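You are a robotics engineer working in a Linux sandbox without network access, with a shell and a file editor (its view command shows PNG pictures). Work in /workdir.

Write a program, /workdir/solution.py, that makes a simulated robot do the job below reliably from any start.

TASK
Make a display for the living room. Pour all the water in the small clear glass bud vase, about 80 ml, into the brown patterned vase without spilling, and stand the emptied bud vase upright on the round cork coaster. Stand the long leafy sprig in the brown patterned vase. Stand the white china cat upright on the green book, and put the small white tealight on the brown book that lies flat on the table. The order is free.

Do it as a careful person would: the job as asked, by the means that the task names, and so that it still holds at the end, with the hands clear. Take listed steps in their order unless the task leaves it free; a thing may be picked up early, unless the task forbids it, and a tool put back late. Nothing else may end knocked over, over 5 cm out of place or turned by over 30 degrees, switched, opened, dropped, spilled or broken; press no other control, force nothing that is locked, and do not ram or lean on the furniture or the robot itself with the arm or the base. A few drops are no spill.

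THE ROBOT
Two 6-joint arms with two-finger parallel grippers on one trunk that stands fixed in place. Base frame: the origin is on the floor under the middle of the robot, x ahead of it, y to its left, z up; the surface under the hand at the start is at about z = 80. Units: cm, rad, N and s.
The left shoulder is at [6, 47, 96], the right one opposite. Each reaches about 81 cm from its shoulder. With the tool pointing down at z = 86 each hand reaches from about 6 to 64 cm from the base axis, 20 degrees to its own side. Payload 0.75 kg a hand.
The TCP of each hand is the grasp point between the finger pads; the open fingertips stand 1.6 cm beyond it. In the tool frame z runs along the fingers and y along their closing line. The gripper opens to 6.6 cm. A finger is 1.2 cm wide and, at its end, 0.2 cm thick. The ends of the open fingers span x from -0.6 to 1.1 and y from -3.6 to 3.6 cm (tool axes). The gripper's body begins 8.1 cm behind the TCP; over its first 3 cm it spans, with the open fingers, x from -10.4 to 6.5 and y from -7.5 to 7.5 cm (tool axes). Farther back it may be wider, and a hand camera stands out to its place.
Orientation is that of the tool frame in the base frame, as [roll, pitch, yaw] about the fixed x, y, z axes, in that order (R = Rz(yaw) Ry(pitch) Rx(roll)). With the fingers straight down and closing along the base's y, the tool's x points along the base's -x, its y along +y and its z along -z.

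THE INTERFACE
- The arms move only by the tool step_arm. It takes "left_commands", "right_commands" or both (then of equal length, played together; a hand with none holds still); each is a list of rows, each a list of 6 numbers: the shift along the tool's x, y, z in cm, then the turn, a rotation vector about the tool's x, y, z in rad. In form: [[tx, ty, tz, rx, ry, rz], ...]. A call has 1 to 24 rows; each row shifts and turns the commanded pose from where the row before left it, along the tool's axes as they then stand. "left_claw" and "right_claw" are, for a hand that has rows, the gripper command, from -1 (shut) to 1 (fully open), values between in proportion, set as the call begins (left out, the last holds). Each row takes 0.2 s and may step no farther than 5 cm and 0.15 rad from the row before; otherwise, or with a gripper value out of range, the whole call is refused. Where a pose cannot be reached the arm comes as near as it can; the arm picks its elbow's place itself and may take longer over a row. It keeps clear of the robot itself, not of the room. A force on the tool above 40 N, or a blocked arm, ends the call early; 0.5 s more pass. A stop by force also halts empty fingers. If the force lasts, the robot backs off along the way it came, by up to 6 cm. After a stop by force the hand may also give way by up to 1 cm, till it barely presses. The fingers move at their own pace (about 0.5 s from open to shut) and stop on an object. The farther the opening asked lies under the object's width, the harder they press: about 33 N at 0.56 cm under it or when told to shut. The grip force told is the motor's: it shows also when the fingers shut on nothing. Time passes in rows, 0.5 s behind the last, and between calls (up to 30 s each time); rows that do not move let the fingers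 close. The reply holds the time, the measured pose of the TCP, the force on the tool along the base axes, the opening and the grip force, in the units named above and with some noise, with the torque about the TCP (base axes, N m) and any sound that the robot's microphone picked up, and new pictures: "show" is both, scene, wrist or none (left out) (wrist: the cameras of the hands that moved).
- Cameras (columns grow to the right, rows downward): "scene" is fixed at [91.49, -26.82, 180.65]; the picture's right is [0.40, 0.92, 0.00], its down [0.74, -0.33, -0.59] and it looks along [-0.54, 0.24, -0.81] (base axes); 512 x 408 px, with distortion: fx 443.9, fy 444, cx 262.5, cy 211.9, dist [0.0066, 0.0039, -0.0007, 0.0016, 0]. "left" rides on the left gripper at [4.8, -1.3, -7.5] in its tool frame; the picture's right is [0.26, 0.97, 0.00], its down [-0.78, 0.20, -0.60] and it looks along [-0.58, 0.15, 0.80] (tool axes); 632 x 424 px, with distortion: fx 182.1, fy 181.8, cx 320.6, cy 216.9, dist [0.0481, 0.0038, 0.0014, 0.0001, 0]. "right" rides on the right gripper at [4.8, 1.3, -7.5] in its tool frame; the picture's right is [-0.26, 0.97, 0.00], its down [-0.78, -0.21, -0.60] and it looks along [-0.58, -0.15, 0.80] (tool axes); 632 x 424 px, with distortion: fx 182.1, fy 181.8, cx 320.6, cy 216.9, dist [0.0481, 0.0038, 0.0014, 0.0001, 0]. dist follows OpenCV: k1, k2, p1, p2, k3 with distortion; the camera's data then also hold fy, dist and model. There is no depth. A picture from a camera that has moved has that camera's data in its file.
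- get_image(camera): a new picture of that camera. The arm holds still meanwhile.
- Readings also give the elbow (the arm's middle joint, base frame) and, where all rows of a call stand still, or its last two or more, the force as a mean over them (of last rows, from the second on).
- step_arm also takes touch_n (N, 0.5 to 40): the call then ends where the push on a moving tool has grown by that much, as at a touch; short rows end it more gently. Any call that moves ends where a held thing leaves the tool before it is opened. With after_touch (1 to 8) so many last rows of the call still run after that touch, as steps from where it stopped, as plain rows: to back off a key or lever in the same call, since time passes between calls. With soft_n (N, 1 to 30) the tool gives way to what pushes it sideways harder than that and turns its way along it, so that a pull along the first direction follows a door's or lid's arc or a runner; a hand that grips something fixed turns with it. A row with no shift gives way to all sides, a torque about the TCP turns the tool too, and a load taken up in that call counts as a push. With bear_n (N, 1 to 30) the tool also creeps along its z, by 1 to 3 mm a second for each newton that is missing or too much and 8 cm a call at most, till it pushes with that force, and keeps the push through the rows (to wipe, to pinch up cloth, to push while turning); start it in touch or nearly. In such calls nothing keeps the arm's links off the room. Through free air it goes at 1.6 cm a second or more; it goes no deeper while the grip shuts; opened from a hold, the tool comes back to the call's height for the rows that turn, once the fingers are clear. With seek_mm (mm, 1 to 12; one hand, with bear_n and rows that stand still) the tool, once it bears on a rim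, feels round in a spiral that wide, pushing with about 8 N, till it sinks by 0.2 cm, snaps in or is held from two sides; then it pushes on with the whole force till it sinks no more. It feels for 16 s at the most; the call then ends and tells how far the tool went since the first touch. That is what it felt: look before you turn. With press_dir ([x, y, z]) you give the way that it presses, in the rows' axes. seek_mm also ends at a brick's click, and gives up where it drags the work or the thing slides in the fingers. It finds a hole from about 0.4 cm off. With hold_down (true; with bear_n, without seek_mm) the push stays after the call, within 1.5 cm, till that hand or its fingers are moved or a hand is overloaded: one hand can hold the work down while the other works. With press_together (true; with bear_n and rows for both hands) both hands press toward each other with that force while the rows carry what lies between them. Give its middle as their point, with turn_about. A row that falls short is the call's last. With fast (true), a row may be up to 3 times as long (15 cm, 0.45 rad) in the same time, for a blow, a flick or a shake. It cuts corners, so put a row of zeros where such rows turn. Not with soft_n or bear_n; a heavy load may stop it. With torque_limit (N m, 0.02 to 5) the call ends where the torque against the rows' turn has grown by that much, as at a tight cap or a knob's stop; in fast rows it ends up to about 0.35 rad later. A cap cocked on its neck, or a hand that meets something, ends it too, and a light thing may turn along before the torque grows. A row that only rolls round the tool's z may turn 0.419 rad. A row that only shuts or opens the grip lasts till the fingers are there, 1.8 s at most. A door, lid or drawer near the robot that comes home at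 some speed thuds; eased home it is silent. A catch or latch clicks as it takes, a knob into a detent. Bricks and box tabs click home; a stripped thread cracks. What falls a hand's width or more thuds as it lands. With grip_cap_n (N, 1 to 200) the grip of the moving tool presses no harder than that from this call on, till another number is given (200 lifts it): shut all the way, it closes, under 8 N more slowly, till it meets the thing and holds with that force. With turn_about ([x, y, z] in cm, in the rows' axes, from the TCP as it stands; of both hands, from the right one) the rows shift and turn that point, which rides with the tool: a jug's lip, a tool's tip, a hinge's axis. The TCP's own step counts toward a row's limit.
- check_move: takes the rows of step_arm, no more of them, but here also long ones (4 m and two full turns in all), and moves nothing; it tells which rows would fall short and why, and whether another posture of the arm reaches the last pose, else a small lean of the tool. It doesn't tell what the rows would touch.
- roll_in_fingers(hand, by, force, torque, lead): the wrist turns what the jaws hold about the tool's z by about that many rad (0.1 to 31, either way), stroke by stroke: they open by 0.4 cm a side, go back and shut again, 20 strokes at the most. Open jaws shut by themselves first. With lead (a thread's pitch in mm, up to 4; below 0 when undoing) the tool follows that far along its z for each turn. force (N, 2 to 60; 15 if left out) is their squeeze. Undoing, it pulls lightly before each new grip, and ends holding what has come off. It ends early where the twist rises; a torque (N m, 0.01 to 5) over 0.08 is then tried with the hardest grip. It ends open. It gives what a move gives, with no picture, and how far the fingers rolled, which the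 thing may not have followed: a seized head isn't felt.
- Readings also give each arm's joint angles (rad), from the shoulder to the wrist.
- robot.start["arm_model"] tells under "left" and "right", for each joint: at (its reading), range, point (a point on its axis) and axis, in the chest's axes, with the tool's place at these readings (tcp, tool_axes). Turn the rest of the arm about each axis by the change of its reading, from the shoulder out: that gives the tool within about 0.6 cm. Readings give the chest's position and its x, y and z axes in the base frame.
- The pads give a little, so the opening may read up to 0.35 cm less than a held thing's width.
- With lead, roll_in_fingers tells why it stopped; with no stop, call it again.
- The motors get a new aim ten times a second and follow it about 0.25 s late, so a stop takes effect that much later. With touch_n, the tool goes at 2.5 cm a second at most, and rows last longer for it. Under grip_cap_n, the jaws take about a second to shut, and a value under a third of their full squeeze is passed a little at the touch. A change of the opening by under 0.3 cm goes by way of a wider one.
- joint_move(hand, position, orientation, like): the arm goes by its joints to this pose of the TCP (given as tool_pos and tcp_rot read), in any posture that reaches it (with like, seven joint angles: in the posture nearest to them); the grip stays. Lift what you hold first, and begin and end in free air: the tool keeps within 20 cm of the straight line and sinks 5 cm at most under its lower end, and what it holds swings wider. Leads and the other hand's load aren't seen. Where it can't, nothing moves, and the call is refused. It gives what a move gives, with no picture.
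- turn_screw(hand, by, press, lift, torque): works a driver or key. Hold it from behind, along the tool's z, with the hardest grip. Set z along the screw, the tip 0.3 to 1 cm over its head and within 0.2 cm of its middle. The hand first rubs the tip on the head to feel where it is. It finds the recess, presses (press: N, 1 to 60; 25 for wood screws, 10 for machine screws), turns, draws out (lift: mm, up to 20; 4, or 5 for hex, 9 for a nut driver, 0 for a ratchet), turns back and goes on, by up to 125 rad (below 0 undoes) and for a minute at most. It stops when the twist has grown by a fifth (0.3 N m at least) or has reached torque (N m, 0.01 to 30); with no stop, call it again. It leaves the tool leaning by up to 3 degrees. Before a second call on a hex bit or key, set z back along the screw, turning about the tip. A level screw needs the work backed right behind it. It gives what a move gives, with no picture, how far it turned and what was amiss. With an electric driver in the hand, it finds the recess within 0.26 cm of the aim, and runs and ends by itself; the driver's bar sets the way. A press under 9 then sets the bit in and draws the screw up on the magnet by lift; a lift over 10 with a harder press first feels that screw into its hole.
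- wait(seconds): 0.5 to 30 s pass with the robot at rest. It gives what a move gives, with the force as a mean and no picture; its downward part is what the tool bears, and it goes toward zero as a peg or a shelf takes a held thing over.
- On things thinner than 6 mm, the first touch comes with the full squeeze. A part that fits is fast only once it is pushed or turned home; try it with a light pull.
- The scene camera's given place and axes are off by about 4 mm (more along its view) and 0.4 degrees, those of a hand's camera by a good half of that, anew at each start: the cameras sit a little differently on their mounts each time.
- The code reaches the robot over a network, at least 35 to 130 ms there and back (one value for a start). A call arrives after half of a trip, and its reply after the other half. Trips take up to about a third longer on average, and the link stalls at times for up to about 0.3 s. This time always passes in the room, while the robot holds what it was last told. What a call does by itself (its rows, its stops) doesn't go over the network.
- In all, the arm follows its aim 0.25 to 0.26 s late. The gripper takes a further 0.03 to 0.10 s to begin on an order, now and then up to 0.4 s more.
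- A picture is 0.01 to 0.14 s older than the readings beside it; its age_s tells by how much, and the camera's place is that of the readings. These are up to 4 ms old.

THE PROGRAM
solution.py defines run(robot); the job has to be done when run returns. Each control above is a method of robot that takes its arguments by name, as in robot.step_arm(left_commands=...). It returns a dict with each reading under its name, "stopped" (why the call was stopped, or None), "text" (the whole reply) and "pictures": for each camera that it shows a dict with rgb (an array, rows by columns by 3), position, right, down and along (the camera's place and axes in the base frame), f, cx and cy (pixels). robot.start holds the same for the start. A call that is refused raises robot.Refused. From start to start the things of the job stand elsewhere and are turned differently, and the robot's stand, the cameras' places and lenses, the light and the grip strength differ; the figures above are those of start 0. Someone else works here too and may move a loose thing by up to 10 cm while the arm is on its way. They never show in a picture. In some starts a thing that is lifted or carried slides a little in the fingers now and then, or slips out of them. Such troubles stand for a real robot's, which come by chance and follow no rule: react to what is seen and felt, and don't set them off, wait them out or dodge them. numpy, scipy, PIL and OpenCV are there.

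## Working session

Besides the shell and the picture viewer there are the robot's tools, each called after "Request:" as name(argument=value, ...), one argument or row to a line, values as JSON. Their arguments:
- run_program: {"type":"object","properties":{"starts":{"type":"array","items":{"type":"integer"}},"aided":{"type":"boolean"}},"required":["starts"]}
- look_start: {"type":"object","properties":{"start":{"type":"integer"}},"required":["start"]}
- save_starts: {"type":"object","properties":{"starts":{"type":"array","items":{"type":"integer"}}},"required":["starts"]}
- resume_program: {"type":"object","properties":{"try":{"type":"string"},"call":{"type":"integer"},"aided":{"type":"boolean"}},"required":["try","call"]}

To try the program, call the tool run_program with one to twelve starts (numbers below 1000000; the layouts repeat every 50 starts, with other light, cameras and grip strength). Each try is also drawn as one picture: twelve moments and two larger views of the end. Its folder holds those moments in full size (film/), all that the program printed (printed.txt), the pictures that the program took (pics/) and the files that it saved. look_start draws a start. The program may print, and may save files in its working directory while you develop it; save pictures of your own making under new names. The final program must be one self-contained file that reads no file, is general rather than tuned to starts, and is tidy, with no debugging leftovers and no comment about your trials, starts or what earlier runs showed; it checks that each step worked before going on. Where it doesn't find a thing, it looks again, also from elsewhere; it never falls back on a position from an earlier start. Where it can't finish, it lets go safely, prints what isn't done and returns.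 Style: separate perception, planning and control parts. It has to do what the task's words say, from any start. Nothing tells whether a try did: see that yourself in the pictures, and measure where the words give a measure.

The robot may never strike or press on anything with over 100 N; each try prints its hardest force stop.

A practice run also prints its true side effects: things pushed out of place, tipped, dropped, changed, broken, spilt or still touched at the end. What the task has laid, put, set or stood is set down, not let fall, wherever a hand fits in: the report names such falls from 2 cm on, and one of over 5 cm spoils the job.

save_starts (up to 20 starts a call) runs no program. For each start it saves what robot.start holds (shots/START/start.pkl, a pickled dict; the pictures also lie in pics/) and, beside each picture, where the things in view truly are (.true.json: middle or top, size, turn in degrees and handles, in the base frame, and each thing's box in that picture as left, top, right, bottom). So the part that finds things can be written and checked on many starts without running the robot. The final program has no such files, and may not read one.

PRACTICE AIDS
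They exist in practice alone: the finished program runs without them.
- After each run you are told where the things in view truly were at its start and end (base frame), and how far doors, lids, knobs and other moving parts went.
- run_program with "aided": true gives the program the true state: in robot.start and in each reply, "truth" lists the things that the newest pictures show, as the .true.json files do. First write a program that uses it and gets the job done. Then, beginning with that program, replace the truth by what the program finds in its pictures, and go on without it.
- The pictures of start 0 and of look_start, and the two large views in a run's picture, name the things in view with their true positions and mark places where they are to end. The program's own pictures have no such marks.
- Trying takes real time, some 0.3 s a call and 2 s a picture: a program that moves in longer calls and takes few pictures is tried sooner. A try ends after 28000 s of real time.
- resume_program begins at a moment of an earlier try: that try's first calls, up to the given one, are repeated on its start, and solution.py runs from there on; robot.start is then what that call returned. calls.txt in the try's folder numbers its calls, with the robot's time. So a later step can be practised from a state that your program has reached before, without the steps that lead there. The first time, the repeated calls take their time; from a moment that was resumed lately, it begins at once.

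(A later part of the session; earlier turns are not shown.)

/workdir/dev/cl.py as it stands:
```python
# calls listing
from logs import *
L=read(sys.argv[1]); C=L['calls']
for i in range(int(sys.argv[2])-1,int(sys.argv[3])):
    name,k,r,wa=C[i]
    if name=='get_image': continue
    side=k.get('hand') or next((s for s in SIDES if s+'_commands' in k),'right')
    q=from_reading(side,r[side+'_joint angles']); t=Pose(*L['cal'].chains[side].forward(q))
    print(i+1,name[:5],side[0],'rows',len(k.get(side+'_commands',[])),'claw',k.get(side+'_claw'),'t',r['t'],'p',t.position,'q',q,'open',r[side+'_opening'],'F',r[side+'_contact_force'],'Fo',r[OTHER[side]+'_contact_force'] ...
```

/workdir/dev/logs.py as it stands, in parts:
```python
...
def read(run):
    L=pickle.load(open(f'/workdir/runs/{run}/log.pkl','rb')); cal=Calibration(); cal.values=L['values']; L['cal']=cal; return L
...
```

View /workdir/view/a.png

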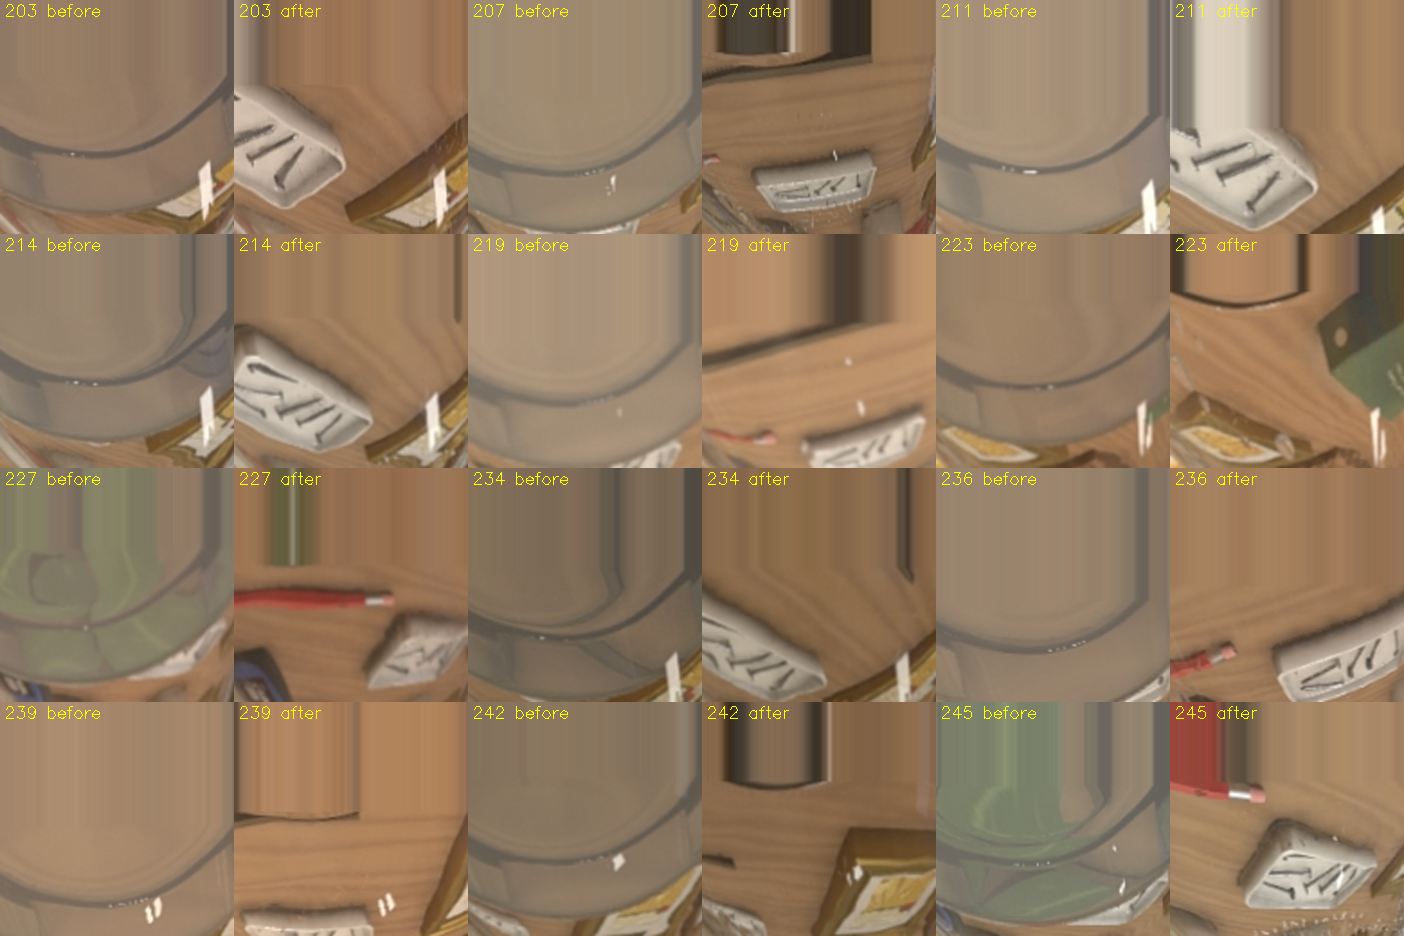

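```bash
cd /workdir/dev; python3 cl.py 035_start239 176 203 | cut -c1-215; python3 - <<'E'
import pickle,glob,numpy as np
for f in sorted(glob.glob('/workdir/runs/0[23]*/trace.txt')):
    t=open(f).read().split('\n')
    for i,l in enumerate(t):
        if 'reach_for' in l and float(l.split('opening')[1].split()[0])<0.9:
            q=[float(x) for x in l.split('q [')[1].rstrip(']').split()]
            if q[2]<0.8: print(f[14:27],q[2],end=' | ')
E
```

```text
176 step_ r rows 18 claw None t 370.1 p [ 51.42  -1.7  107.48] q [ 0.78  0.53  0.96 -0.01  0.88  0.03] open 6.61 F [-2.7, -2.6, 3.9] Fo [4.5, -4.7, 5.9]   
177 step_ l rows 4 claw -0.3939393939393939 t 372.4 p [ 20.91  36.54 119.16] q [-0.36 -0.81  1.85 -0.24  1.54  0.36] open 2.0 F [3.9, 0.7, -0.5] Fo [-2.3, -3.6, 2.6]   
178 step_ l rows 23 claw None t 377.5 p [ 52.16  18.98 132.95] q [-0.45  0.26  0.64 -0.35  1.13 -1.31] open 2.0 F [-12.4, 5.2, -13.0] Fo [-3.3, -3.9, 1.1]   
179 step_ l rows 16 claw None t 381.3 p [64.04 11.03 85.55] q [-0.48  1.09  0.55 -0.38  0.99 -1.85] open 2.0 F [-28.9, 14.9, -0.1] Fo [-2.8, -4.4, 2.0]   
183 step_ l rows 5 claw None t 384.2 p [64.18 10.89 82.48] q [-0.48  1.16  0.53 -0.39  0.97 -1.82] open 2.0 F [26.4, -13.6, -2.2] Fo [-6.8, -8.2, -5.3] stopped in row 5 (left hand): the force on the tool passed i  
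184 joint l rows 0 claw None t 385.0 p [64.13 10.94 82.53] q [-0.47  1.15  0.53 -0.39  0.97 -1.82] open 2.0 F [-23.4, 11.9, 0.3] Fo [-7.8, -6.9, -5.0]   
185 step_ l rows 1 claw None t 385.8 p [64.13 10.94 82.53] q [-0.47  1.15  0.53 -0.39  0.97 -1.82] open 2.0 F [-17.5, 8.2, 2.8] Fo [-6.9, -6.8, -3.9]   
186 step_ l rows 1 claw None t 386.8 p [64.48 10.76 83.88] q [-0.47  1.15  0.5  -0.39  0.98 -1.82] open 2.0 F [1.8, -1.3, 1.2] Fo [-7.0, -5.3, -4.8]   
187 step_ l rows 1 claw None t 387.5 p [64.15 11.   82.26] q [-0.47  1.16  0.53 -0.39  0.96 -1.82] open 2.0 F [5.6, -2.3, 4.3] Fo [-6.2, -5.0, -4.6]   
191 step_ l rows 5 claw None t 389.7 p [64.32 11.03 81.55] q [-0.47  1.16  0.55 -0.4   0.94 -1.8 ] open 2.02 F [4.2, -2.2, 9.7] Fo [-4.7, -5.2, -3.5]   
192 step_ l rows 6 claw -1.0 t 390.6 p [64.34 11.04 81.7 ] q [-0.47  1.16  0.55 -0.39  0.94 -1.8 ] open 0.43 F [12.5, -6.3, 0.3] Fo [-6.9, -6.2, -4.9] stopped in row 1 (left hand): the force on the tool passed i  
193 joint l rows 0 claw None t 391.4 p [64.3  10.99 81.56] q [-0.47  1.16  0.56 -0.4   0.93 -1.79] open 0.43 F [-29.0, 13.9, 6.4] Fo [-6.9, -5.7, -4.6]   
194 step_ l rows 6 claw -1.0 t 392.0 p [64.34 10.93 81.5 ] q [-0.47  1.16  0.55 -0.4   0.93 -1.79] open 0.43 F [29.1, -15.2, 2.4] Fo [-5.6, -6.0, -3.2] stopped in row 1 (left hand): the force on the tool passed i  
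195 joint l rows 0 claw None t 393.3 p [64.29 10.98 81.51] q [-0.47  1.16  0.55 -0.4   0.94 -1.79] open 0.43 F [28.6, -12.9, 0.9] Fo [-5.9, -6.0, -3.6] stopped (left hand): the force on the tool passed its limit   
196 joint l rows 0 claw None t 394.1 p [64.36 10.97 82.03] q [-0.47  1.15  0.55 -0.4   0.94 -1.79] open 0.43 F [-26.9, 13.6, -1.8] Fo [-5.6, -4.9, -3.5]   
197 step_ l rows 10 claw None t 396.6 p [63.33 13.5  93.05] q [-0.44  0.92  0.65 -0.38  1.07 -1.82] open 0.43 F [22.0, -11.4, -2.6] Fo [-4.5, -4.4, -1.9]   
198 joint r rows 0 claw None t 397.4 p [ 51.34  -1.64 107.25] q [ 0.78  0.53  0.95 -0.01  0.89  0.03] open 6.61 F [3.5, 2.2, -0.1] Fo [17.9, -9.6, -3.4]   
199 step_ r rows 18 claw None t 401.6 p [ 21.99 -35.99 120.12] q [ 0.37 -0.8   1.84  0.23  1.53 -0.35] open 6.61 F [6.7, 1.1, 9.1] Fo [15.4, -7.3, -4.0]   
200 step_ l rows 4 claw 1.0 t 403.5 p [63.2  13.55 93.62] q [-0.44  0.91  0.64 -0.38  1.08 -1.83] open 6.61 F [-4.2, 0.8, -6.1] Fo [6.9, 1.0, 8.2]  HEARD 
201 step_ l rows 14 claw None t 406.9 p [ 52.81  19.9  125.89] q [-0.42  0.26  0.79 -0.34  1.2  -1.28] open 6.61 F [6.9, -4.1, 3.7] Fo [6.4, 0.2, 5.4]   
202 step_ l rows 21 claw None t 411.7 p [ 21.01  36.54 119.51] q [-0.38 -0.81  1.84 -0.22  1.54  0.34] open 6.61 F [3.9, -3.0, 10.5] Fo [4.6, 1.0, 4.6]   
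020_start35/t 0.65 | 022_start55/t 0.75 | 023_start50/t 0.67 | 023_start61/t 0.73 | 023_start73/t 0.74 | 023_start73/t 0.73 | 024_start80/t 0.76 | 024_start87/t 0.68 | 028_start39/t 0.66 | 028_start45/t 0.79 | 029_start139/ 0.56 | 029_start51/t 0.71 | 029_start52/t 0.77 | 029_start68/t 0.76 | 029_start89/t 0.63 | 032_start45/t 0.74 | 035_start214/ 0.76 | 035_start234/ 0.64 | Traceback (most recent call last):
  File "<stdin>", line 5, in <module>
IndexError: list index out of range
```

```bash
cd /workdir; ls; wc -l src/*.py; cat dev/mk.sh
```

```text
__pycache__
dev
final_v1.py
pics
runs
shots
solution.py
src
src_old1
src_old2
src_old3
src_old4
src_old5
src_old6
src_old7
src_old8
start0
tools_truth.py
view
   174 src/a_geometry.py
   129 src/a_things.py
   267 src/b_camera.py
   339 src/c_finding.py
   202 src/c_world.py
   231 src/d_planning.py
   389 src/d_plans.py
   188 src/e_control.py
   511 src/f_job.py
  2430 total
#!/bin/bash
cd /workdir; cat $(LC_ALL=C ls src/*.py) "$@" > solution.py; python3 -m py_compile solution.py
```

```bash
cd /workdir; cat src/e_control.py
```

```text
# =====================================================================================
# Control: the arms
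# =====================================================================================

class Interrupted(Trouble):
    """The robot ended a move early: it met something, or lost what it held."""


class Arm:
    """Moves one arm along paths of joint readings, making up for its sag and friction."""

    LEVERS = np.array([50, 50, 40, 15, 20, 5])

    def __init__(self, rig, side):
        self.rig, self.side = rig, side
        self.nominal = NOMINAL[side]
        self.aim = self.wanted = None
        self.direction, self.trim = np.zeros(6), np.zeros(6)
        self.payload = 0.0

    @property
    def chain(self):
        return self.rig.calibration.chains[self.side]

    @property
    def joints(self):
        return from_reading(self.side, self.rig.readings[self.side + "_joint angles"])

    @property
    def pose(self):
        return Pose(*self.chain.forward(self.joints))

    @property
    def opening(self):
        return self.rig.readings[self.side + "_opening"]

    def lag(self, q):
        """How far each joint sags under the arm's weight, and how far friction lets it trail."""
        elbow, wrist, _, _, tool = self.nominal.frames(q)
        ahead = heading(q[0])
        masses = ((0.45 * elbow + 0.55 * wrist, 0.32), (0.15 * elbow + 0.85 * wrist, 0.41),
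                  (wrist + tool @ [-1.3, 0, 9.6], 0.82), (wrist + HAND * tool[:, 2], self.payload))
        on_elbow = sum(0.0981 * mass * (centre - elbow) @ ahead for centre, mass in masses)
        on_shoulder = on_elbow + 0.0981 * (1.95 + self.payload) * (elbow - self.nominal.shoulder) @ ahead
        sag = [0, 0.19 * on_shoulder, 0.1 * on_elbow, 0, 0, 0]
        friction = [0.15, 0.5 + 0.09 * abs(on_shoulder), 0.45, 0.18, 0.25, 0.17]
        return np.radians(sag), np.radians(friction)

    def lean(self, step):
        """Note which way each joint has to be pushed against its friction."""
        self.direction = np.clip(self.direction + step / 0.001, -1, 1)
        if self.wanted[2] < STRETCHED and self.direction[1] * self.direction[2] < 0:
            self.direction[1 if 2 * abs(step[1]) < abs(step[2]) else 2] = 0

    def aim_for(self, q):
        """The joint command that should bring the arm from its last wanted angles to `q`."""
        self.lean(q - self.wanted)
        self.wanted = q
        sag, friction = self.lag(q)
        return q - sag + self.direction * friction + self.trim

    def command(self, aim):
        """Go to a joint command close by, so that the robot's commanded pose is a known one again."""
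        position, axes = self.nominal.forward(aim)
        reply = self.rig.call("joint_move", hand=self.side, position=position.tolist(), like=to_reading(self.side, aim),
                              orientation=Rotation.from_matrix(axes).as_euler("xyz").tolist())
        if reply["stopped"]:
            raise Interrupted(f"the {self.side} arm was stopped: {reply['stopped']}")
        self.aim = aim

    def anchor(self):
        """After a stop, start anew from where the arm stands."""
        if self.aim is None:
            self.wanted, self.direction, self.trim = self.joints, np.zeros(6), np.zeros(6)
            self.command(self.aim_for(self.wanted))

    def rows(self, a, b):
        """Rows for step_arm from one joint command to another, halved till they are short enough."""
        step = Pose(*self.nominal.forward(a)).inverse() * Pose(*self.nominal.forward(b))
        row = np.r_[step.position, to_rotvec(step.axes)]
        if norm(row[:3]) < 4.9 and norm(row[3:]) < 0.148:
            return [row.tolist()]
        return self.rows(a, (a + b) / 2) + self.rows((a + b) / 2, b)

    def step(self, aims, **options):
        """Step through joint commands; tell why the robot stopped short, if it did."""
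        rows = [row for a, b in zip([self.aim, *aims], aims) for row in self.rows(a, b)]
        self.aim = aims[-1]
        for first in range(0, len(rows), 24):
            reply = self.rig.call("step_arm", **{self.side + "_commands": rows[first:first + 24]}, **options)
            if reply["stopped"] or "out of reach" in reply["text"]:
                return reply["stopped"] or "out of reach"
        return "it has strayed from its path" if np.abs(self.joints - self.aim).max() > 0.25 else None

    def send(self, aims, **options):
        """Step through joint commands, going on after a stop that a stretched arm or a straight wrist accounts for."""
        aims = np.array(aims)
        for _ in range(3):
            stop = self.step(aims, **options)
            if stop is None:
                return
            self.aim = None
            aims = aims[travel(self.nominal, aims, self.joints).argmin():]
            if "out of reach" in stop and abs(self.joints[4]) < STRAIGHT_WRIST:
                aims = aims[np.argmax(np.r_[np.abs(aims[:-1, 4]) > STRAIGHT_WRIST, True]):]
            elif "force" not in stop or min(q[2] for q in self.rig.joints.values()) > STRETCHED:
                break
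            self.command(aims[0])
        self.aim = None
        raise Interrupted(f"the {self.side} arm was stopped: {stop}")

    def follow(self, path, speed=16.0):
        """Go along a joint path, starting and stopping each call gently; `speed` is in cm a second."""
        self.anchor()
        path = np.concatenate([[self.wanted], path[1:]])
        gone = np.r_[0, np.cumsum(travel(self.nominal, path[:-1], path[1:]) + 1e-9)]
        rows = gone[-1] / (0.2 * speed)
        calls = 1 + int(rows / 21)
        count = int(rows / calls) + 3
        pace = np.minimum(np.minimum(np.arange(count), np.arange(count)[::-1]) + 0.6, 3)
        for call in range(calls):
            marks = (call + np.cumsum(pace) / pace.sum()) / calls * gone[-1]
            steps = np.stack([np.interp(marks, gone, column) for column in path.T], 1)
            self.send([self.aim_for(q) for q in steps])

    def slide(self, goal, speed=6.0):
        """Move the TCP along a straight line to a pose."""
        self.anchor()
        path = tool_line(self.chain, self.wanted, goal)
        if path is None:
            raise Trouble(f"the {self.side} arm cannot follow a straight line")
        self.follow(path, speed)

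    def retrace(self, path, speed):
        """Go back to the start of a path from wherever the arm is on it."""
        nearest = travel(self.nominal, path, self.joints).argmin()
        self.follow(np.concatenate([[self.joints], path[nearest::-1]]), speed)

    def settle(self, tolerance=0.15, tries=2):
        """Work off what is left of the error at the end of a path."""
        for _ in range(tries):
            error = self.wanted - self.joints
            off = np.abs(error * self.LEVERS) > tolerance
            if not off.any():
                break
            self.lean(off * error)
            self.trim = np.clip(self.trim + 0.6 * off * error, -0.015, 0.015)
            self.send([self.aim_for(self.wanted)])

    def grip(self, opening, rows=4, **options):
        self.anchor()
        claw = float(np.clip(2 * opening / FULL_OPENING - 1, -1, 1))
        self.send([self.aim] * rows, **{self.side + "_claw": claw}, **options)


class Rig:
    """The link to the robot: its latest readings, its arms and its calibrated cameras."""

    def __init__(self, robot):
        self.robot = robot
        self.readings = dict(robot.start)
        self.calibration = Calibration()
        self.arms = {side: Arm(self, side) for side in SIDES}

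    @property
    def joints(self):
        return {side: arm.joints for side, arm in self.arms.items()}

    def call(self, name, **arguments):
        try:
            reply = getattr(self.robot, name)(**arguments)
        except self.robot.Refused as refusal:
            self.forget_aims()
            raise Trouble(f"the robot refused {name}: {refusal}") from refusal
        self.readings.update(reply)
        if reply.get("stopped"):
            self.forget_aims()
        return reply

    def forget_aims(self):
        for arm in self.arms.values():
            arm.aim = None

    def look(self, source):
        picture = self.call("get_image", camera=source)["pictures"][source]
        return self.calibration.correct(View(source, picture, self.readings))
```

```bash
cd /workdir; sed -n 1,420p src/f_job.py
```

```text
# =====================================================================================
# Control: the job
# =====================================================================================

# Poses of the right hand, mirrored for the left: x, distance from the middle, z, pitch, roll and yaw.
PARK = (22, 36, 120, 55, 0, 10)
SURVEY = [(50, 19, 108, 85, -100, 30), (26, 44, 114, 30, -110, 60), (25, 38, 107, 55, -20, -10),
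          (48, 48, 112, 40, 120, 60), (32, 0, 118, 30, 140, 60), (43, -4, 109, 25, 120, 40),
          (29, 12, 112, 20, 140, -60), (27, -1, 113, 45, 30, -70)]
SECOND_SURVEY = [(44, 30, 110, 75, 90, 20), (36, 12, 112, 60, -60, 0), (30, 24, 110, 40, 0, 30),
                 (42, 5, 114, 55, 70, 10)]
CAMERAS = ("scene",) + SIDES
TRIES = 5
SEARCHES = 2


class Job:
    """Carries out the steps of the display, checking each and trying again where one fails."""

    def __init__(self, robot):
        self.rig = Rig(robot)
        self.arms = self.rig.arms
        self.world = World(self.rig.calibration)
        self.planner = Planner(self.arms, self.world)
        self.poured = self.spilt = False
        self.searches = dict.fromkeys(FOUND, SEARCHES)

    # ---- moving and looking ----

    def go(self, side, goal):
        """Move through free air to some joint angles."""
        arm, load = self.arms[side], self.world.loads.get(side)
        if travel(arm.chain, arm.joints, goal) < 0.8 and load is None:
            return
        path = self.planner.transit(side, goal)
        if path is None:
            raise Trouble(f"there is no clear way for the {side} arm")
        arm.follow(path, 22 if load is None else 10)
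        self.check_grip(side)

    def check_grip(self, side):
        load = self.world.loads.get(side)
        if load is not None and not self.holds(side, load.name):
            raise Trouble(f"the {load.name} has slipped out of the fingers")

    def holds(self, side, name):
        low, high = HANDLING[name].widths
        return low < self.arms[side].opening < high

    def park(self, sides=SIDES):
        """Draw the empty ones of these hands back."""
        for side in sides:
            if side not in self.world.loads:
                self.open_hand(side, FULL_OPENING)
                self.go(side, self.planner.posture(side, *PARK))

    def open_hand(self, side, opening):
        if abs(self.arms[side].opening - opening) > 0.3:
            self.arms[side].grip(opening)

    def watch(self, side, target, distance=38.0, pitch=0.8, yaw=0.0):
        """Aim an empty hand's camera at a target; tell whether that could be done."""
        plan = None if side in self.world.loads else self.planner.viewpoint(side, target, distance, pitch, yaw)
        if plan is None or self.planner.transit(side, plan.start) is None:
            return False
        self.go(side, plan.start)
        return True

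    def make_room(self, side, make_plan):
        """A plan that an arm has a clear way to, with the other hand drawn back if that takes it; else None."""
        for crowded in (False, True):
            if crowded:
                self.park([OTHER[side]])
            plan = make_plan()
            if plan is not None and self.planner.transit(plan.side, plan.start) is not None:
                return plan
        return None

    def look(self):
        return [self.rig.look(camera) for camera in CAMERAS]

    def look_around(self, target, pitch):
        """Pictures of a place that the empty hands take from several sides."""
        views = []
        for side in SIDES:
            for yaw in (-0.5, 0.5):
                if self.watch(side, target, 30.0, pitch, yaw):
                    views.append(self.rig.look(side))
            self.park()
        return views

    def observe(self, *focus):
        """Take new pictures; tell by how far any thing is off from where it was believed to be."""
        shift = self.world.observe(self.look(), focus)
        return np.inf if self.world.missing.intersection(focus) else shift

    def survey(self):
        """Photograph the table from many sides, calibrate arms and cameras on that, and find the things."""
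        self.park()
        views = self.look()
        for poses in (SURVEY, SECOND_SURVEY):
            for side in SIDES:
                for pose in poses:
                    try:
                        self.go(side, self.planner.posture(side, *pose))
                    except Interrupted:
                        continue
                    views.append(self.rig.look(side))
                self.park()
            if self.rig.calibration.fit(views):
                self.world.learn(views)
                return
        raise Trouble("the pictures of the table do not agree with each other")

    def find(self, name):
        """Make sure that a resting thing's place is known, looking from more and more places if it is missing."""
        world = self.world
        if world.holder(name) or (name in world.things and name not in world.missing):
            return
        targets = [(np.array([45.0, y, TABLE]), np.inf) for y in (0.0, -25.0, 25.0)]
        if name in world.things:
            if world.search(name, self.look(), NEARBY):
                return
            targets.insert(0, (world.things[name].place(surface(name)).mean(0), 1.5 * NEARBY))
        for side in SIDES:
            if side not in world.loads:
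                self.back_off(side)
        views = []
        for target, reach in targets if self.searches[name] else []:
            views += self.look_around(target, 1.0)
            if world.search(name, views + self.look(), reach):
                return
        self.searches[name] = max(0, self.searches[name] - 1)
        raise Trouble(f"the {name} is nowhere to be seen")

    def back_off(self, side):
        """Take a hand that is low or close to something straight back and up, as far as it has room."""
        arm = self.arms[side]
        space = self.planner.space(side, arm.opening, self.world.loads.get(side), ("table",))
        if arm.pose.position[2] > TABLE + 25 and space.clearance(arm.joints)[0] > 1.0:
            return
        goals = [arm.pose.backed(back).shifted(up * UP)
                 for back, up in ((5, 7), (0, 7), (8, 0.5), (6, 2), (3, 3), (0, 3))]
        paths = [tool_line(arm.chain, arm.joints, goal) for goal in goals]
        paths = [path for path in paths if path is not None]
        if paths:
            arm.follow(max(paths, key=lambda path: np.minimum(space.clearance(path[2::3]), 1.5).mean()), 8)

    # ---- picking up and setting down ----

    def take(self, name, use):
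        """Get a thing into a hand that can `use` it, with the other hand's help if need be; tell which hand."""
        side = self.world.holder(name)
        if side is not None:
            return side if name != "sprig" or self.plan(side, use) is not None else self.hand_over(side, use)
        for _ in range(4):
            self.find(name)
            if self.planner.grasp(name, use, GRASPS[name]) is not None:
                return self.pick(name, use, GRASPS[name])
            if name != "sprig":
                self.carry(name, Planner.to_middle)
            elif self.planner.grasp(name, Planner.offer, stem_end_grasps) is not None:
                return self.hand_over(self.pick(name, Planner.offer, stem_end_grasps), use)
            else:
                self.rake()
        raise Trouble(f"the {name} could not be brought within reach")

    def plan(self, side, use):
        return use(self.planner, side, self.world.loads[side], bend_of(self.arms[side].joints))

    def carry(self, name, use):
        self.set_down(self.pick(name, use, GRASPS[name]), use)
        self.park()

    def hand_over(self, helper, use):
        """Pass the sprig, held at its end, to the other hand; tell which that is."""
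        self.park()
        self.line_up(helper, Planner.offer, ["sprig"], np.inf)
        return self.pick("sprig", use, offered_stem_grasps, [OTHER[helper]])

    def rake(self):
        """Draw the stem of a sprig that lies too far out nearer, with the tips of the shut fingers."""
        arm = self.choose_arm("sprig", Planner.raking, rake_poses)
        grasp = self.approach(arm, "sprig", Planner.raking, rake_poses, 0.0)
        tool = self.tool_for(grasp).shifted(-0.5 * UP)
        arm.slide(tool.shifted(2.0 * UP), 4)
        arm.slide(tool, 3)
        arm.slide(raked(arm.chain, self.world.things["sprig"], tool), 4)
        arm.slide(lifted("sprig", self.world.things["sprig"], arm.pose))
        self.observe("sprig")
        self.park()

    def choose_arm(self, name, use, grasps, sides=SIDES):
        """The arm that has the best grasp on a thing; the other one is set to watch it."""
        plan = self.planner.grasp(name, use, grasps, sides)
        if plan is None:
            raise Trouble(f"no grasp on the {name} is within reach")
        self.watch(OTHER[plan.side], self.tool_for(plan.choice).position)
        return self.arms[plan.side]

    def tool_for(self, grasp):
        return self.world.pose_of(grasp.name, self.rig.joints) * grasp.pose.inverse()

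    def approach(self, arm, name, use, grasps, opening):
        """Bring a hand to where a grasp starts, following the thing if it moves meanwhile; give that grasp."""
        for _ in range(5):
            self.find(name)
            plan = self.make_room(arm.side, lambda: self.planner.grasp(name, use, grasps, [arm.side]))
            if plan is None:
                raise Trouble(f"no grasp on the {name} is within reach")
            self.open_hand(arm.side, opening)
            self.go(arm.side, plan.start)
            if self.observe(name) <= 1.2:
                return plan.choice
        raise Trouble(f"the pictures of the {name} do not settle")

    def pick(self, name, use, grasps, sides=SIDES):
        """Grasp and lift a thing, trying again if the fingers miss it; tell which hand holds it."""
        arm, offered = self.choose_arm(name, use, grasps, sides), self.world.holder(name) is not None
        opening = HANDLING[name].opening + 2.0 * offered
        for misses in range(3):
            grasp = self.approach(arm, name, use, grasps, opening)
            if self.reach_for(arm, grasp, 0.4 * (1 + misses) if name == "sprig" and not offered else 0.0):
                self.lift(arm, grasp)
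                return arm.side
            self.open_hand(arm.side, opening)
            arm.slide(withdrawn(name, arm.pose, HANDLING[name].standoff))
            self.observe(name)
        raise Trouble(f"the {name} could not be grasped")

    def reach_for(self, arm, grasp, press):
        """Put the fingers round a thing and, if it is still there, shut them; tell whether they hold it."""
        arm.slide(withdrawn(grasp.name, self.tool_for(grasp), 1.3))
        arm.settle()
        if self.observe(grasp.name) > 1.0:
            return False
        arm.slide(self.tool_for(grasp).shifted(-press * UP), 3)
        arm.grip(0, rows=6)
        return self.holds(arm.side, grasp.name)

    def lift(self, arm, load):
        """Take a grasped thing off what it rests on, or out of the other hand."""
        world, name = self.world, load.name
        helper = world.holder(name)
        pose = arm.pose.inverse() * world.pose_of(name, self.rig.joints)
        centred = replace(pose, position=pose.position + (load.pose.position - pose.position) * [0, 1, 0])
        origin = world.things.pop(name) if helper is None else world.loads[helper].origin
        world.loads[arm.side] = Load(name, load.pose if name == "sprig" else centred, origin)
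        arm.payload = HANDLING[name].mass
        if helper is None:
            arm.slide(lifted(name, origin, arm.pose), 4)
        else:
            self.let_go(helper)
            self.park()
        self.check_grip(arm.side)
        if toppled(name, origin):
            self.observe(name)

    def line_up(self, side, use, focus, tolerance):
        """Carry the load to where its `use` starts, again and again until new pictures show no change."""
        load = self.world.loads[side]
        for count in range(6):
            for name in focus:
                self.find(name)
            plan = self.make_room(side, lambda: self.plan(side, use))
            if plan is None:
                raise Trouble(f"the {side} hand cannot go on with the {load.name} as it holds it")
            self.go(side, plan.start)
            if self.observe(*focus) <= tolerance:
                return plan
            if load.name in self.world.missing:
                foot = self.world.pose_of(load.name, self.rig.joints).position
                self.watch(OTHER[side], foot + 2 * UP, 28.0, 0.55, 0.5 * (-1)**count)
        raise Trouble(f"the pictures of the {' and the '.join(focus)} do not settle")

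    def set_down(self, side, use, *support):
        """Lower the load onto where it is to rest, with a last look just above that, and let it go."""
        arm, load = self.arms[side], self.world.loads[side]
        for _ in range(2):
            rest = self.line_up(side, use, [load.name, *support], 1.5).choice
            arm.slide((rest * load.pose.inverse()).shifted(0.8 * UP), 4)
            arm.settle()
            if self.observe(load.name, *support) < 1.2:
                break
        arm.slide((rest * load.pose.inverse()).shifted(-0.3 * UP), 2)
        self.check_grip(side)
        self.world.things[load.name] = rest
        self.let_go(side)
        self.observe(load.name)

    def let_go(self, side):
        self.release(self.arms[side], self.world.loads.pop(side).name)

    def release(self, arm, name):
        """Open the fingers gently and draw them away."""
        arm.payload = 0.0
        arm.grip(arm.opening + 0.6)
        arm.grip(max(HANDLING[name].opening, 3.0))
        for distance in (9.0 if name == "sprig" else 7.0, 6.0):
            path = tool_line(arm.chain, arm.wanted, withdrawn(name, arm.pose, distance).shifted(0.5 * UP))
            if path is not None:
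                arm.follow(path, 6)
                return
        self.back_off(arm.side)

    # ---- the steps ----

    def move(self, name):
        """Put a thing on the book or coaster where it belongs, unless it is found there."""
        self.find(GOALS[name])
        self.find(name)
        if not self.world.at_goal(name):
            self.set_down(self.take(name, Planner.to_goal), Planner.to_goal, GOALS[name])

    def stand_up(self, name):
        """Find a thing and, if it has fallen over, stand it on its foot and then back where it stood."""
        world = self.world
        self.find(name)
        if world.lies(name):
            world.search(name, self.look_around(anchor(name, world.things[name]), 0.7) + self.look(), NEARBY)
        if world.lies(name):
            self.spilt |= name == ("vase" if self.poured else "bud vase")
            world.planted &= name != "vase"
            self.carry(name, Planner.to_middle)
        if world.lies(name) or name in world.missing:
            raise Trouble(f"the {name} does not stand")
        foot = world.stood.pop(name, world.things[name].position)
        if norm(foot - world.things[name].position) > 3.0:
            self.carry(name, partial(Planner.to_origin, foot=foot))

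    def empty_bud_vase(self):
        if not self.poured:
            self.pour()
        self.move("bud vase")

    def pour(self):
        """Empty the bud vase into the vase; it stays in the hand."""
        self.stand_up("vase")
        self.stand_up("bud vase")
        side, focus = self.take("bud vase", Planner.pour_and_place), ("bud vase", "vase")
        arm, drained = self.arms[side], 0
        for _ in range(4):
            self.watch(OTHER[side], self.world.top_of("vase"), 35.0, 0.55)
            drained += self.tip(arm, self.line_up(side, Planner.pour, focus, 1.0).choice)
            views = self.look()
            self.world.observe(views, focus)
            self.poured = drained > (self.world.water_line(views) > WATER_LINE)
            if self.poured:
                return
        raise Trouble("the bud vase could not be lined up with the vase")

    def tip(self, arm, choice):
        """Tip the bud vase short of spilling, correct the aim, pour and right it; tell whether it was poured."""
        def joints():
            return self.planner.pour_joints(arm.side, self.world.loads[arm.side], bend_of(arm.joints), choice)[0]

        path = joints()
        if path is None:
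            return False
        aiming, brink = np.searchsorted(POUR_TILTS, np.radians([61, 73]))
        try:
            arm.follow(path[:aiming + 1], 10)
            for _ in range(3):
                arm.settle()
                shift, corrected = self.observe("bud vase", "vase"), joints()
                if shift > 3.0 or corrected is None:
                    return False
                path = corrected
                if shift < 0.8:
                    break
                arm.follow(path[aiming - 1:aiming + 1], 4)
            arm.follow(path[aiming:brink + 1], 4)
            arm.settle()
            arm.follow(path[brink:], 2.5)
            self.rig.call("wait", seconds=5)
            self.check_grip(arm.side)
            return True
        finally:
            arm.retrace(path, 8)

    def plant(self):
        """Stand the sprig in the vase."""
        self.stand_up("vase")
        side = self.take("sprig", Planner.insertion)
        for yaw in (0.0, -0.5, 0.5):
            self.watch(OTHER[side], self.world.top_of("vase") + 3 * UP, 35.0, 0.55, yaw)
            if self.insert(self.arms[side], self.line_up(side, Planner.insertion, ("sprig", "vase"), 0.7).choice):
                self.world.planted = True
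                self.let_go(side)
                return
        raise Trouble("the sprig's stem does not go into the vase")

    def insert(self, arm, choice):
        """Lower the stem by stages, drawing it back if it is not seen going into the vase; tell whether it is in."""
        tools = insert_path(self.world.top_of("vase"), self.world.loads[arm.side].pose, *choice)
        path = tool_path(arm.chain, tools, bend_of(arm.joints))
        if path is None:
            return False
        above, entered, deep = (int(share * len(path)) for share in (0.12, 0.34, 0.62))
        arm.follow(path[:above + 1], 4)
        arm.settle()
        for stage, tolerance in ((path[above:entered + 1], 1.8), (path[entered:deep + 1], 3.0)):
            arm.follow(stage, 4)
            if self.observe("sprig") > tolerance or not self.world.stem_in_vase(self.rig.joints):
                arm.retrace(path, 5)
                return False
        arm.follow(path[deep:], 5)
        self.check_grip(arm.side)
        return True

    def sprig_stands(self):
        """Look at the room above the vase, from more sides if need be; tell whether the leaves are there."""
        target, views = self.world.top_of("vase") + 8 * UP, [self.rig.look("scene")]
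        for yaw in (0.0, -0.6, 0.6):
            views += [self.rig.look(side) for side in SIDES if self.watch(side, target, 38.0, 0.55, yaw)]
            self.park()
            if self.world.leaves_over_vase(views) > LEAVES_SEEN:
                return True
```

```bash
cd /workdir; sed -n 420,520p src/f_job.py; ls runs | tail -20; cat dev/harness.py
```

```text
                return True
        return False

    # ---- the whole ----

    def review(self):
        """With the hands drawn back, check every thing and look for those that are not where they should be."""
        world = self.world
        self.park()
        self.observe()
        if world.planted and self.sprig_stands():
            world.things.pop("sprig", None)
            world.missing.discard("sprig")
        elif world.planted:
            world.missing.add("sprig")
            world.planted = not self.attempt(self.find, "sprig")
        for name in FOUND:
            if name in world.things and not (name == "sprig" and world.planted):
                self.attempt(self.find, name)

    def recover(self):
        """After a trouble: put back what is still held, draw the hands away and find what was lost."""
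        world = self.world
        for side, load in list(world.loads.items()):
            if self.holds(side, load.name):
                self.back_off(side)
                self.set_down(side, Planner.to_origin)
            else:
                world.drop(side, self.rig.joints)
                self.arms[side].payload = 0.0
                self.open_hand(side, HANDLING[load.name].opening)
        for side in SIDES:
            self.back_off(side)
        self.review()

    def attempt(self, action, *arguments):
        """Run an action; tell whether it came through without trouble."""
        try:
            action(*arguments)
            return True
        except Trouble as trouble:
            print(f"Trouble: {trouble}.")
            return False

    def undone(self):
        """The steps that are not done, by their description."""
        world = self.world
        steps = {"stand the cat on the green book": (world.at_goal("cat"), self.move, "cat"),
                 "put the tealight on the brown book": (world.at_goal("tealight"), self.move, "tealight"),
                 "empty the bud vase into the vase and stand it on the coaster":
                     (self.poured and world.at_goal("bud vase"), self.empty_bud_vase),
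                 "stand the sprig in the vase": (world.planted and not world.lies("vase"), self.plant)}
        return {text: step for text, (done, *step) in steps.items() if not done}

    def work(self):
        """Take the first step that is not done, till all are done and reviewed or have used up their tries."""
        tries, reviewed = dict.fromkeys(self.undone(), TRIES), True
        while True:
            text = next((text for text in self.undone() if tries[text]), None)
            if text is None and reviewed:
                return
            if text is None:
                step, reviewed = [self.review], True
            else:
                step, reviewed = self.undone()[text], False
                tries[text] -= 1
            done = self.attempt(*step) and self.attempt(self.park)
            if not done and not any(self.attempt(self.recover) for _ in range(3)):
                self.unload()

    def unload(self):
        """Empty the hands and draw them back; whatever is still held is lowered onto the table first."""
        for side, load in list(self.world.loads.items()):
            arm = self.arms[side]
            lowest = (arm.pose * load.pose).place(surface(load.name))[:, 2].min()
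            self.attempt(arm.slide, arm.pose.shifted((TABLE - lowest) * UP), 3)
            self.world.drop(side, self.rig.joints)
            self.attempt(self.release, arm, load.name)
        self.attempt(self.park)


def run(robot):
    job = Job(robot)
    if job.attempt(job.survey) or job.attempt(job.survey):
        job.attempt(job.work)
    job.unload()
    for text in job.undone():
        print(f"Not done: {text}.")
    if job.spilt:
        print("Not done: pour without spilling; the vase that held the water fell over.")
    for name in job.world.missing:
        print(f"Not seen at the end: the {name}.")
029_start60
029_start68
029_start89
030_start45
031_start45
032_start45
033_start45
034_start45
035_start203
035_start207
035_start211
035_start214
035_start219
035_start223
035_start227
035_start234
035_start236
035_start239
035_start242
035_start245


# ---------------- development harness ----------------
import pickle, time, copy, traceback
np.set_printoptions(precision=2, suppress=True, linewidth=200)
cv2.setNumThreads(1)
LOG = dict(calls=[], obs=[], survey=[], trace=[])
NOW = dict(truth={}, n=0, t=0.0)
def say(*a):
    LOG['trace'].append(f"[{NOW['n']} {NOW['t']:.0f}s] " + ' '.join(str(x) for x in a))
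def pack(v):
    d = dict(v.__dict__); d['horizon'] = d['free'] = d['pyramids'] = None; return d
def state(w):
    return dict(things={n: tuple(p) for n, p in w.things.items()}, loads={s: (l.name, tuple(l.pose), tuple(l.origin)) for s, l in w.loads.items()},
                missing=set(w.missing), planted=w.planted)
def wrap(cls, name, before=None, after=None):
    inner = getattr(cls, name)
    def outer(self, *a, **k):
        token = before(self, *a, **k) if before else None
        result = inner(self, *a, **k)
        if after: after(self, token, result, *a, **k)
        return result
    setattr(cls, name, outer)
def _called(self, token, reply, name, **k):
    NOW['n'] += 1; NOW['t'] = reply.get('t', NOW['t'])
    for t in reply.get('truth', []) or []:
        n = t['name']
        if n == 'book': n = 'green book' if t['centre'][1] > 0 else 'brown book'
        NOW['truth'][n] = dict(t, call=NOW['n'])
    LOG['calls'].append((name, k, {a: b for a, b in reply.items() if a not in ('pictures',)}, {s: (a.wanted, a.aim) for s, a in self.arms.items()}))
    if NOW['n'] > 520: raise RuntimeError('too many calls')
    if reply.get('stopped'): say('STOPPED', reply['stopped'])
    if 'heard' in reply.get('text', ''): say('HEARD', reply['text'][reply['text'].index('heard'):][:80].replace('\n', ' '))
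    if 'out of reach' in reply.get('text', ''): say('OUT OF REACH')
wrap(Rig, 'call', after=_called)
SC = []
wrap(Matcher, 'resting', after=lambda s, t, r, pose, pull=0.0: pull and SC.append(f'{s.name[:5]} {r.score:.2f}/{r.shown:.1f}/{apart(s.name, pose, r.pose):.1f}'))
wrap(Matcher, 'held', after=lambda s, t, r, pose, tool, widest: SC.append(f'HELD {s.name[:5]} {r.score:.2f}/{r.shown:.1f}/{apart(s.name, pose, r.pose):.1f} d={(pose.inverse() * r.pose).position} r={np.degrees(to_rotvec((pose.inverse() * r.pose).axes))}'))
wrap(Matcher, 'search', after=lambda s, t, r, *a, **k: SC.append(f'SEARCH {s.name[:7]} {r.score:.2f}/{r.shown:.1f} at {r.pose.position}'))
def _obs_after(self, token, result, views, focus):
    LOG['obs'].append(dict(n=NOW['n'], views=[pack(v) for v in views], before=token, after=state(self), focus=focus, truth=copy.deepcopy(NOW['truth']), shift=result))
    say(f'obs#{len(LOG["obs"]) - 1}', focus, f'shift {result:.2f} missing {self.missing or ""}\n      ', ' | '.join(SC)); SC.clear()
wrap(World, 'observe', before=lambda s, *a: state(s), after=_obs_after)
def _search_after(self, token, result, name, views, reach=np.inf):
    if reach is not np.inf or LOG['survey']:
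        LOG['obs'].append(dict(n=NOW['n'], views=[pack(v) for v in views], before=token, after=state(self), focus=('search', name), truth=copy.deepcopy(NOW['truth']), shift=reach))
    say('search', name, result, ' | '.join(SC)); SC.clear()
wrap(World, 'search', before=lambda s, *a, **k: state(s), after=_search_after)
def _learn_after(self, token, result, views):
    LOG.update(survey=[pack(v) for v in views], woods=self.woods, values=self.calibration.values, bare=self.bare, truth0=copy.deepcopy(NOW['truth']), state0=state(self))
wrap(World, 'learn', after=_learn_after)
wrap(Calibration, 'fit', after=lambda s, t, r, v: say('calibration', r, np.degrees(s.values[6:12]), np.degrees(s.values[23:29])))
wrap(World, 'water_line', after=lambda s, t, r, v: say(f'water line {r:.2f}'))
def _leaves(s, t, r, views):
    LOG['obs'].append(dict(n=NOW['n'], views=[pack(v) for v in views], before=state(s), after=state(s), focus=('leaves',), truth=copy.deepcopy(NOW['truth']), shift=r))
    say(f'leaves {r:.2f}')
wrap(World, 'leaves_over_vase', after=_leaves)
def _show(a):
    return [getattr(x, '__name__', getattr(x, 'side', x)) if not isinstance(x, (Load, np.ndarray)) else '.' for x in a]
for _name in ('survey', 'take', 'pick', 'rake', 'lift', 'line_up', 'set_down', 'let_go', 'move', 'pour', 'tip', 'plant', 'insert', 'recover', 'unload', 'review'):
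    wrap(Job, _name, before=(lambda n: lambda s, *a, **k: say('>>', n, *_show(a)))(_name))
wrap(Job, 'watch', after=lambda s, t, r, side, *a, **k: r or say('no watch', side))
wrap(Job, 'reach_for', after=lambda s, t, r, arm, load, press: say('reach_for', r, 'opening', arm.opening, 'q', arm.joints))
_attempt = Job.attempt
def attempt(self, action, *arguments):
    def traced(*a):
        try: action(*a)
        except Trouble as e:
            say('TROUBLE', e, '@', ' < '.join(f.name for f in traceback.extract_tb(e.__traceback__)[::-1] if f.name not in ('outer', 'traced'))); raise
    return _attempt(self, traced, *arguments)
Job.attempt = attempt
_run = run
def run(robot):
    for t in robot.start.get('truth', []) or []:
        NOW['truth'][t['name'] if t['name'] != 'book' else 'green book' if t['centre'][1] > 0 else 'brown book'] = dict(t, call=0)
    try:
        _run(robot)
    except Exception:
        say('CRASH', traceback.format_exc()); print(traceback.format_exc()[-600:])
    say('cpu', round(time.process_time()))
    pickle.dump(LOG, open('log.pkl', 'wb')); open('trace.txt', 'w').write('\n'.join(LOG['trace']) + '\n')
wrap(World, 'stem_in_vase', after=lambda s, t, r, joints: say('stem in vase', r, s.pose_of('sprig', joints).inverse().place(s.top_of('vase'))[0]))
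wrap(Matcher, 'search_fallen', after=lambda s, t, r, *a, **k: SC.append(f'FALLEN {s.name[:7]} {r.score:.2f}/{r.shown:.1f} at {r.pose.position} axis {r.pose.axes[:, 2]}'))
```

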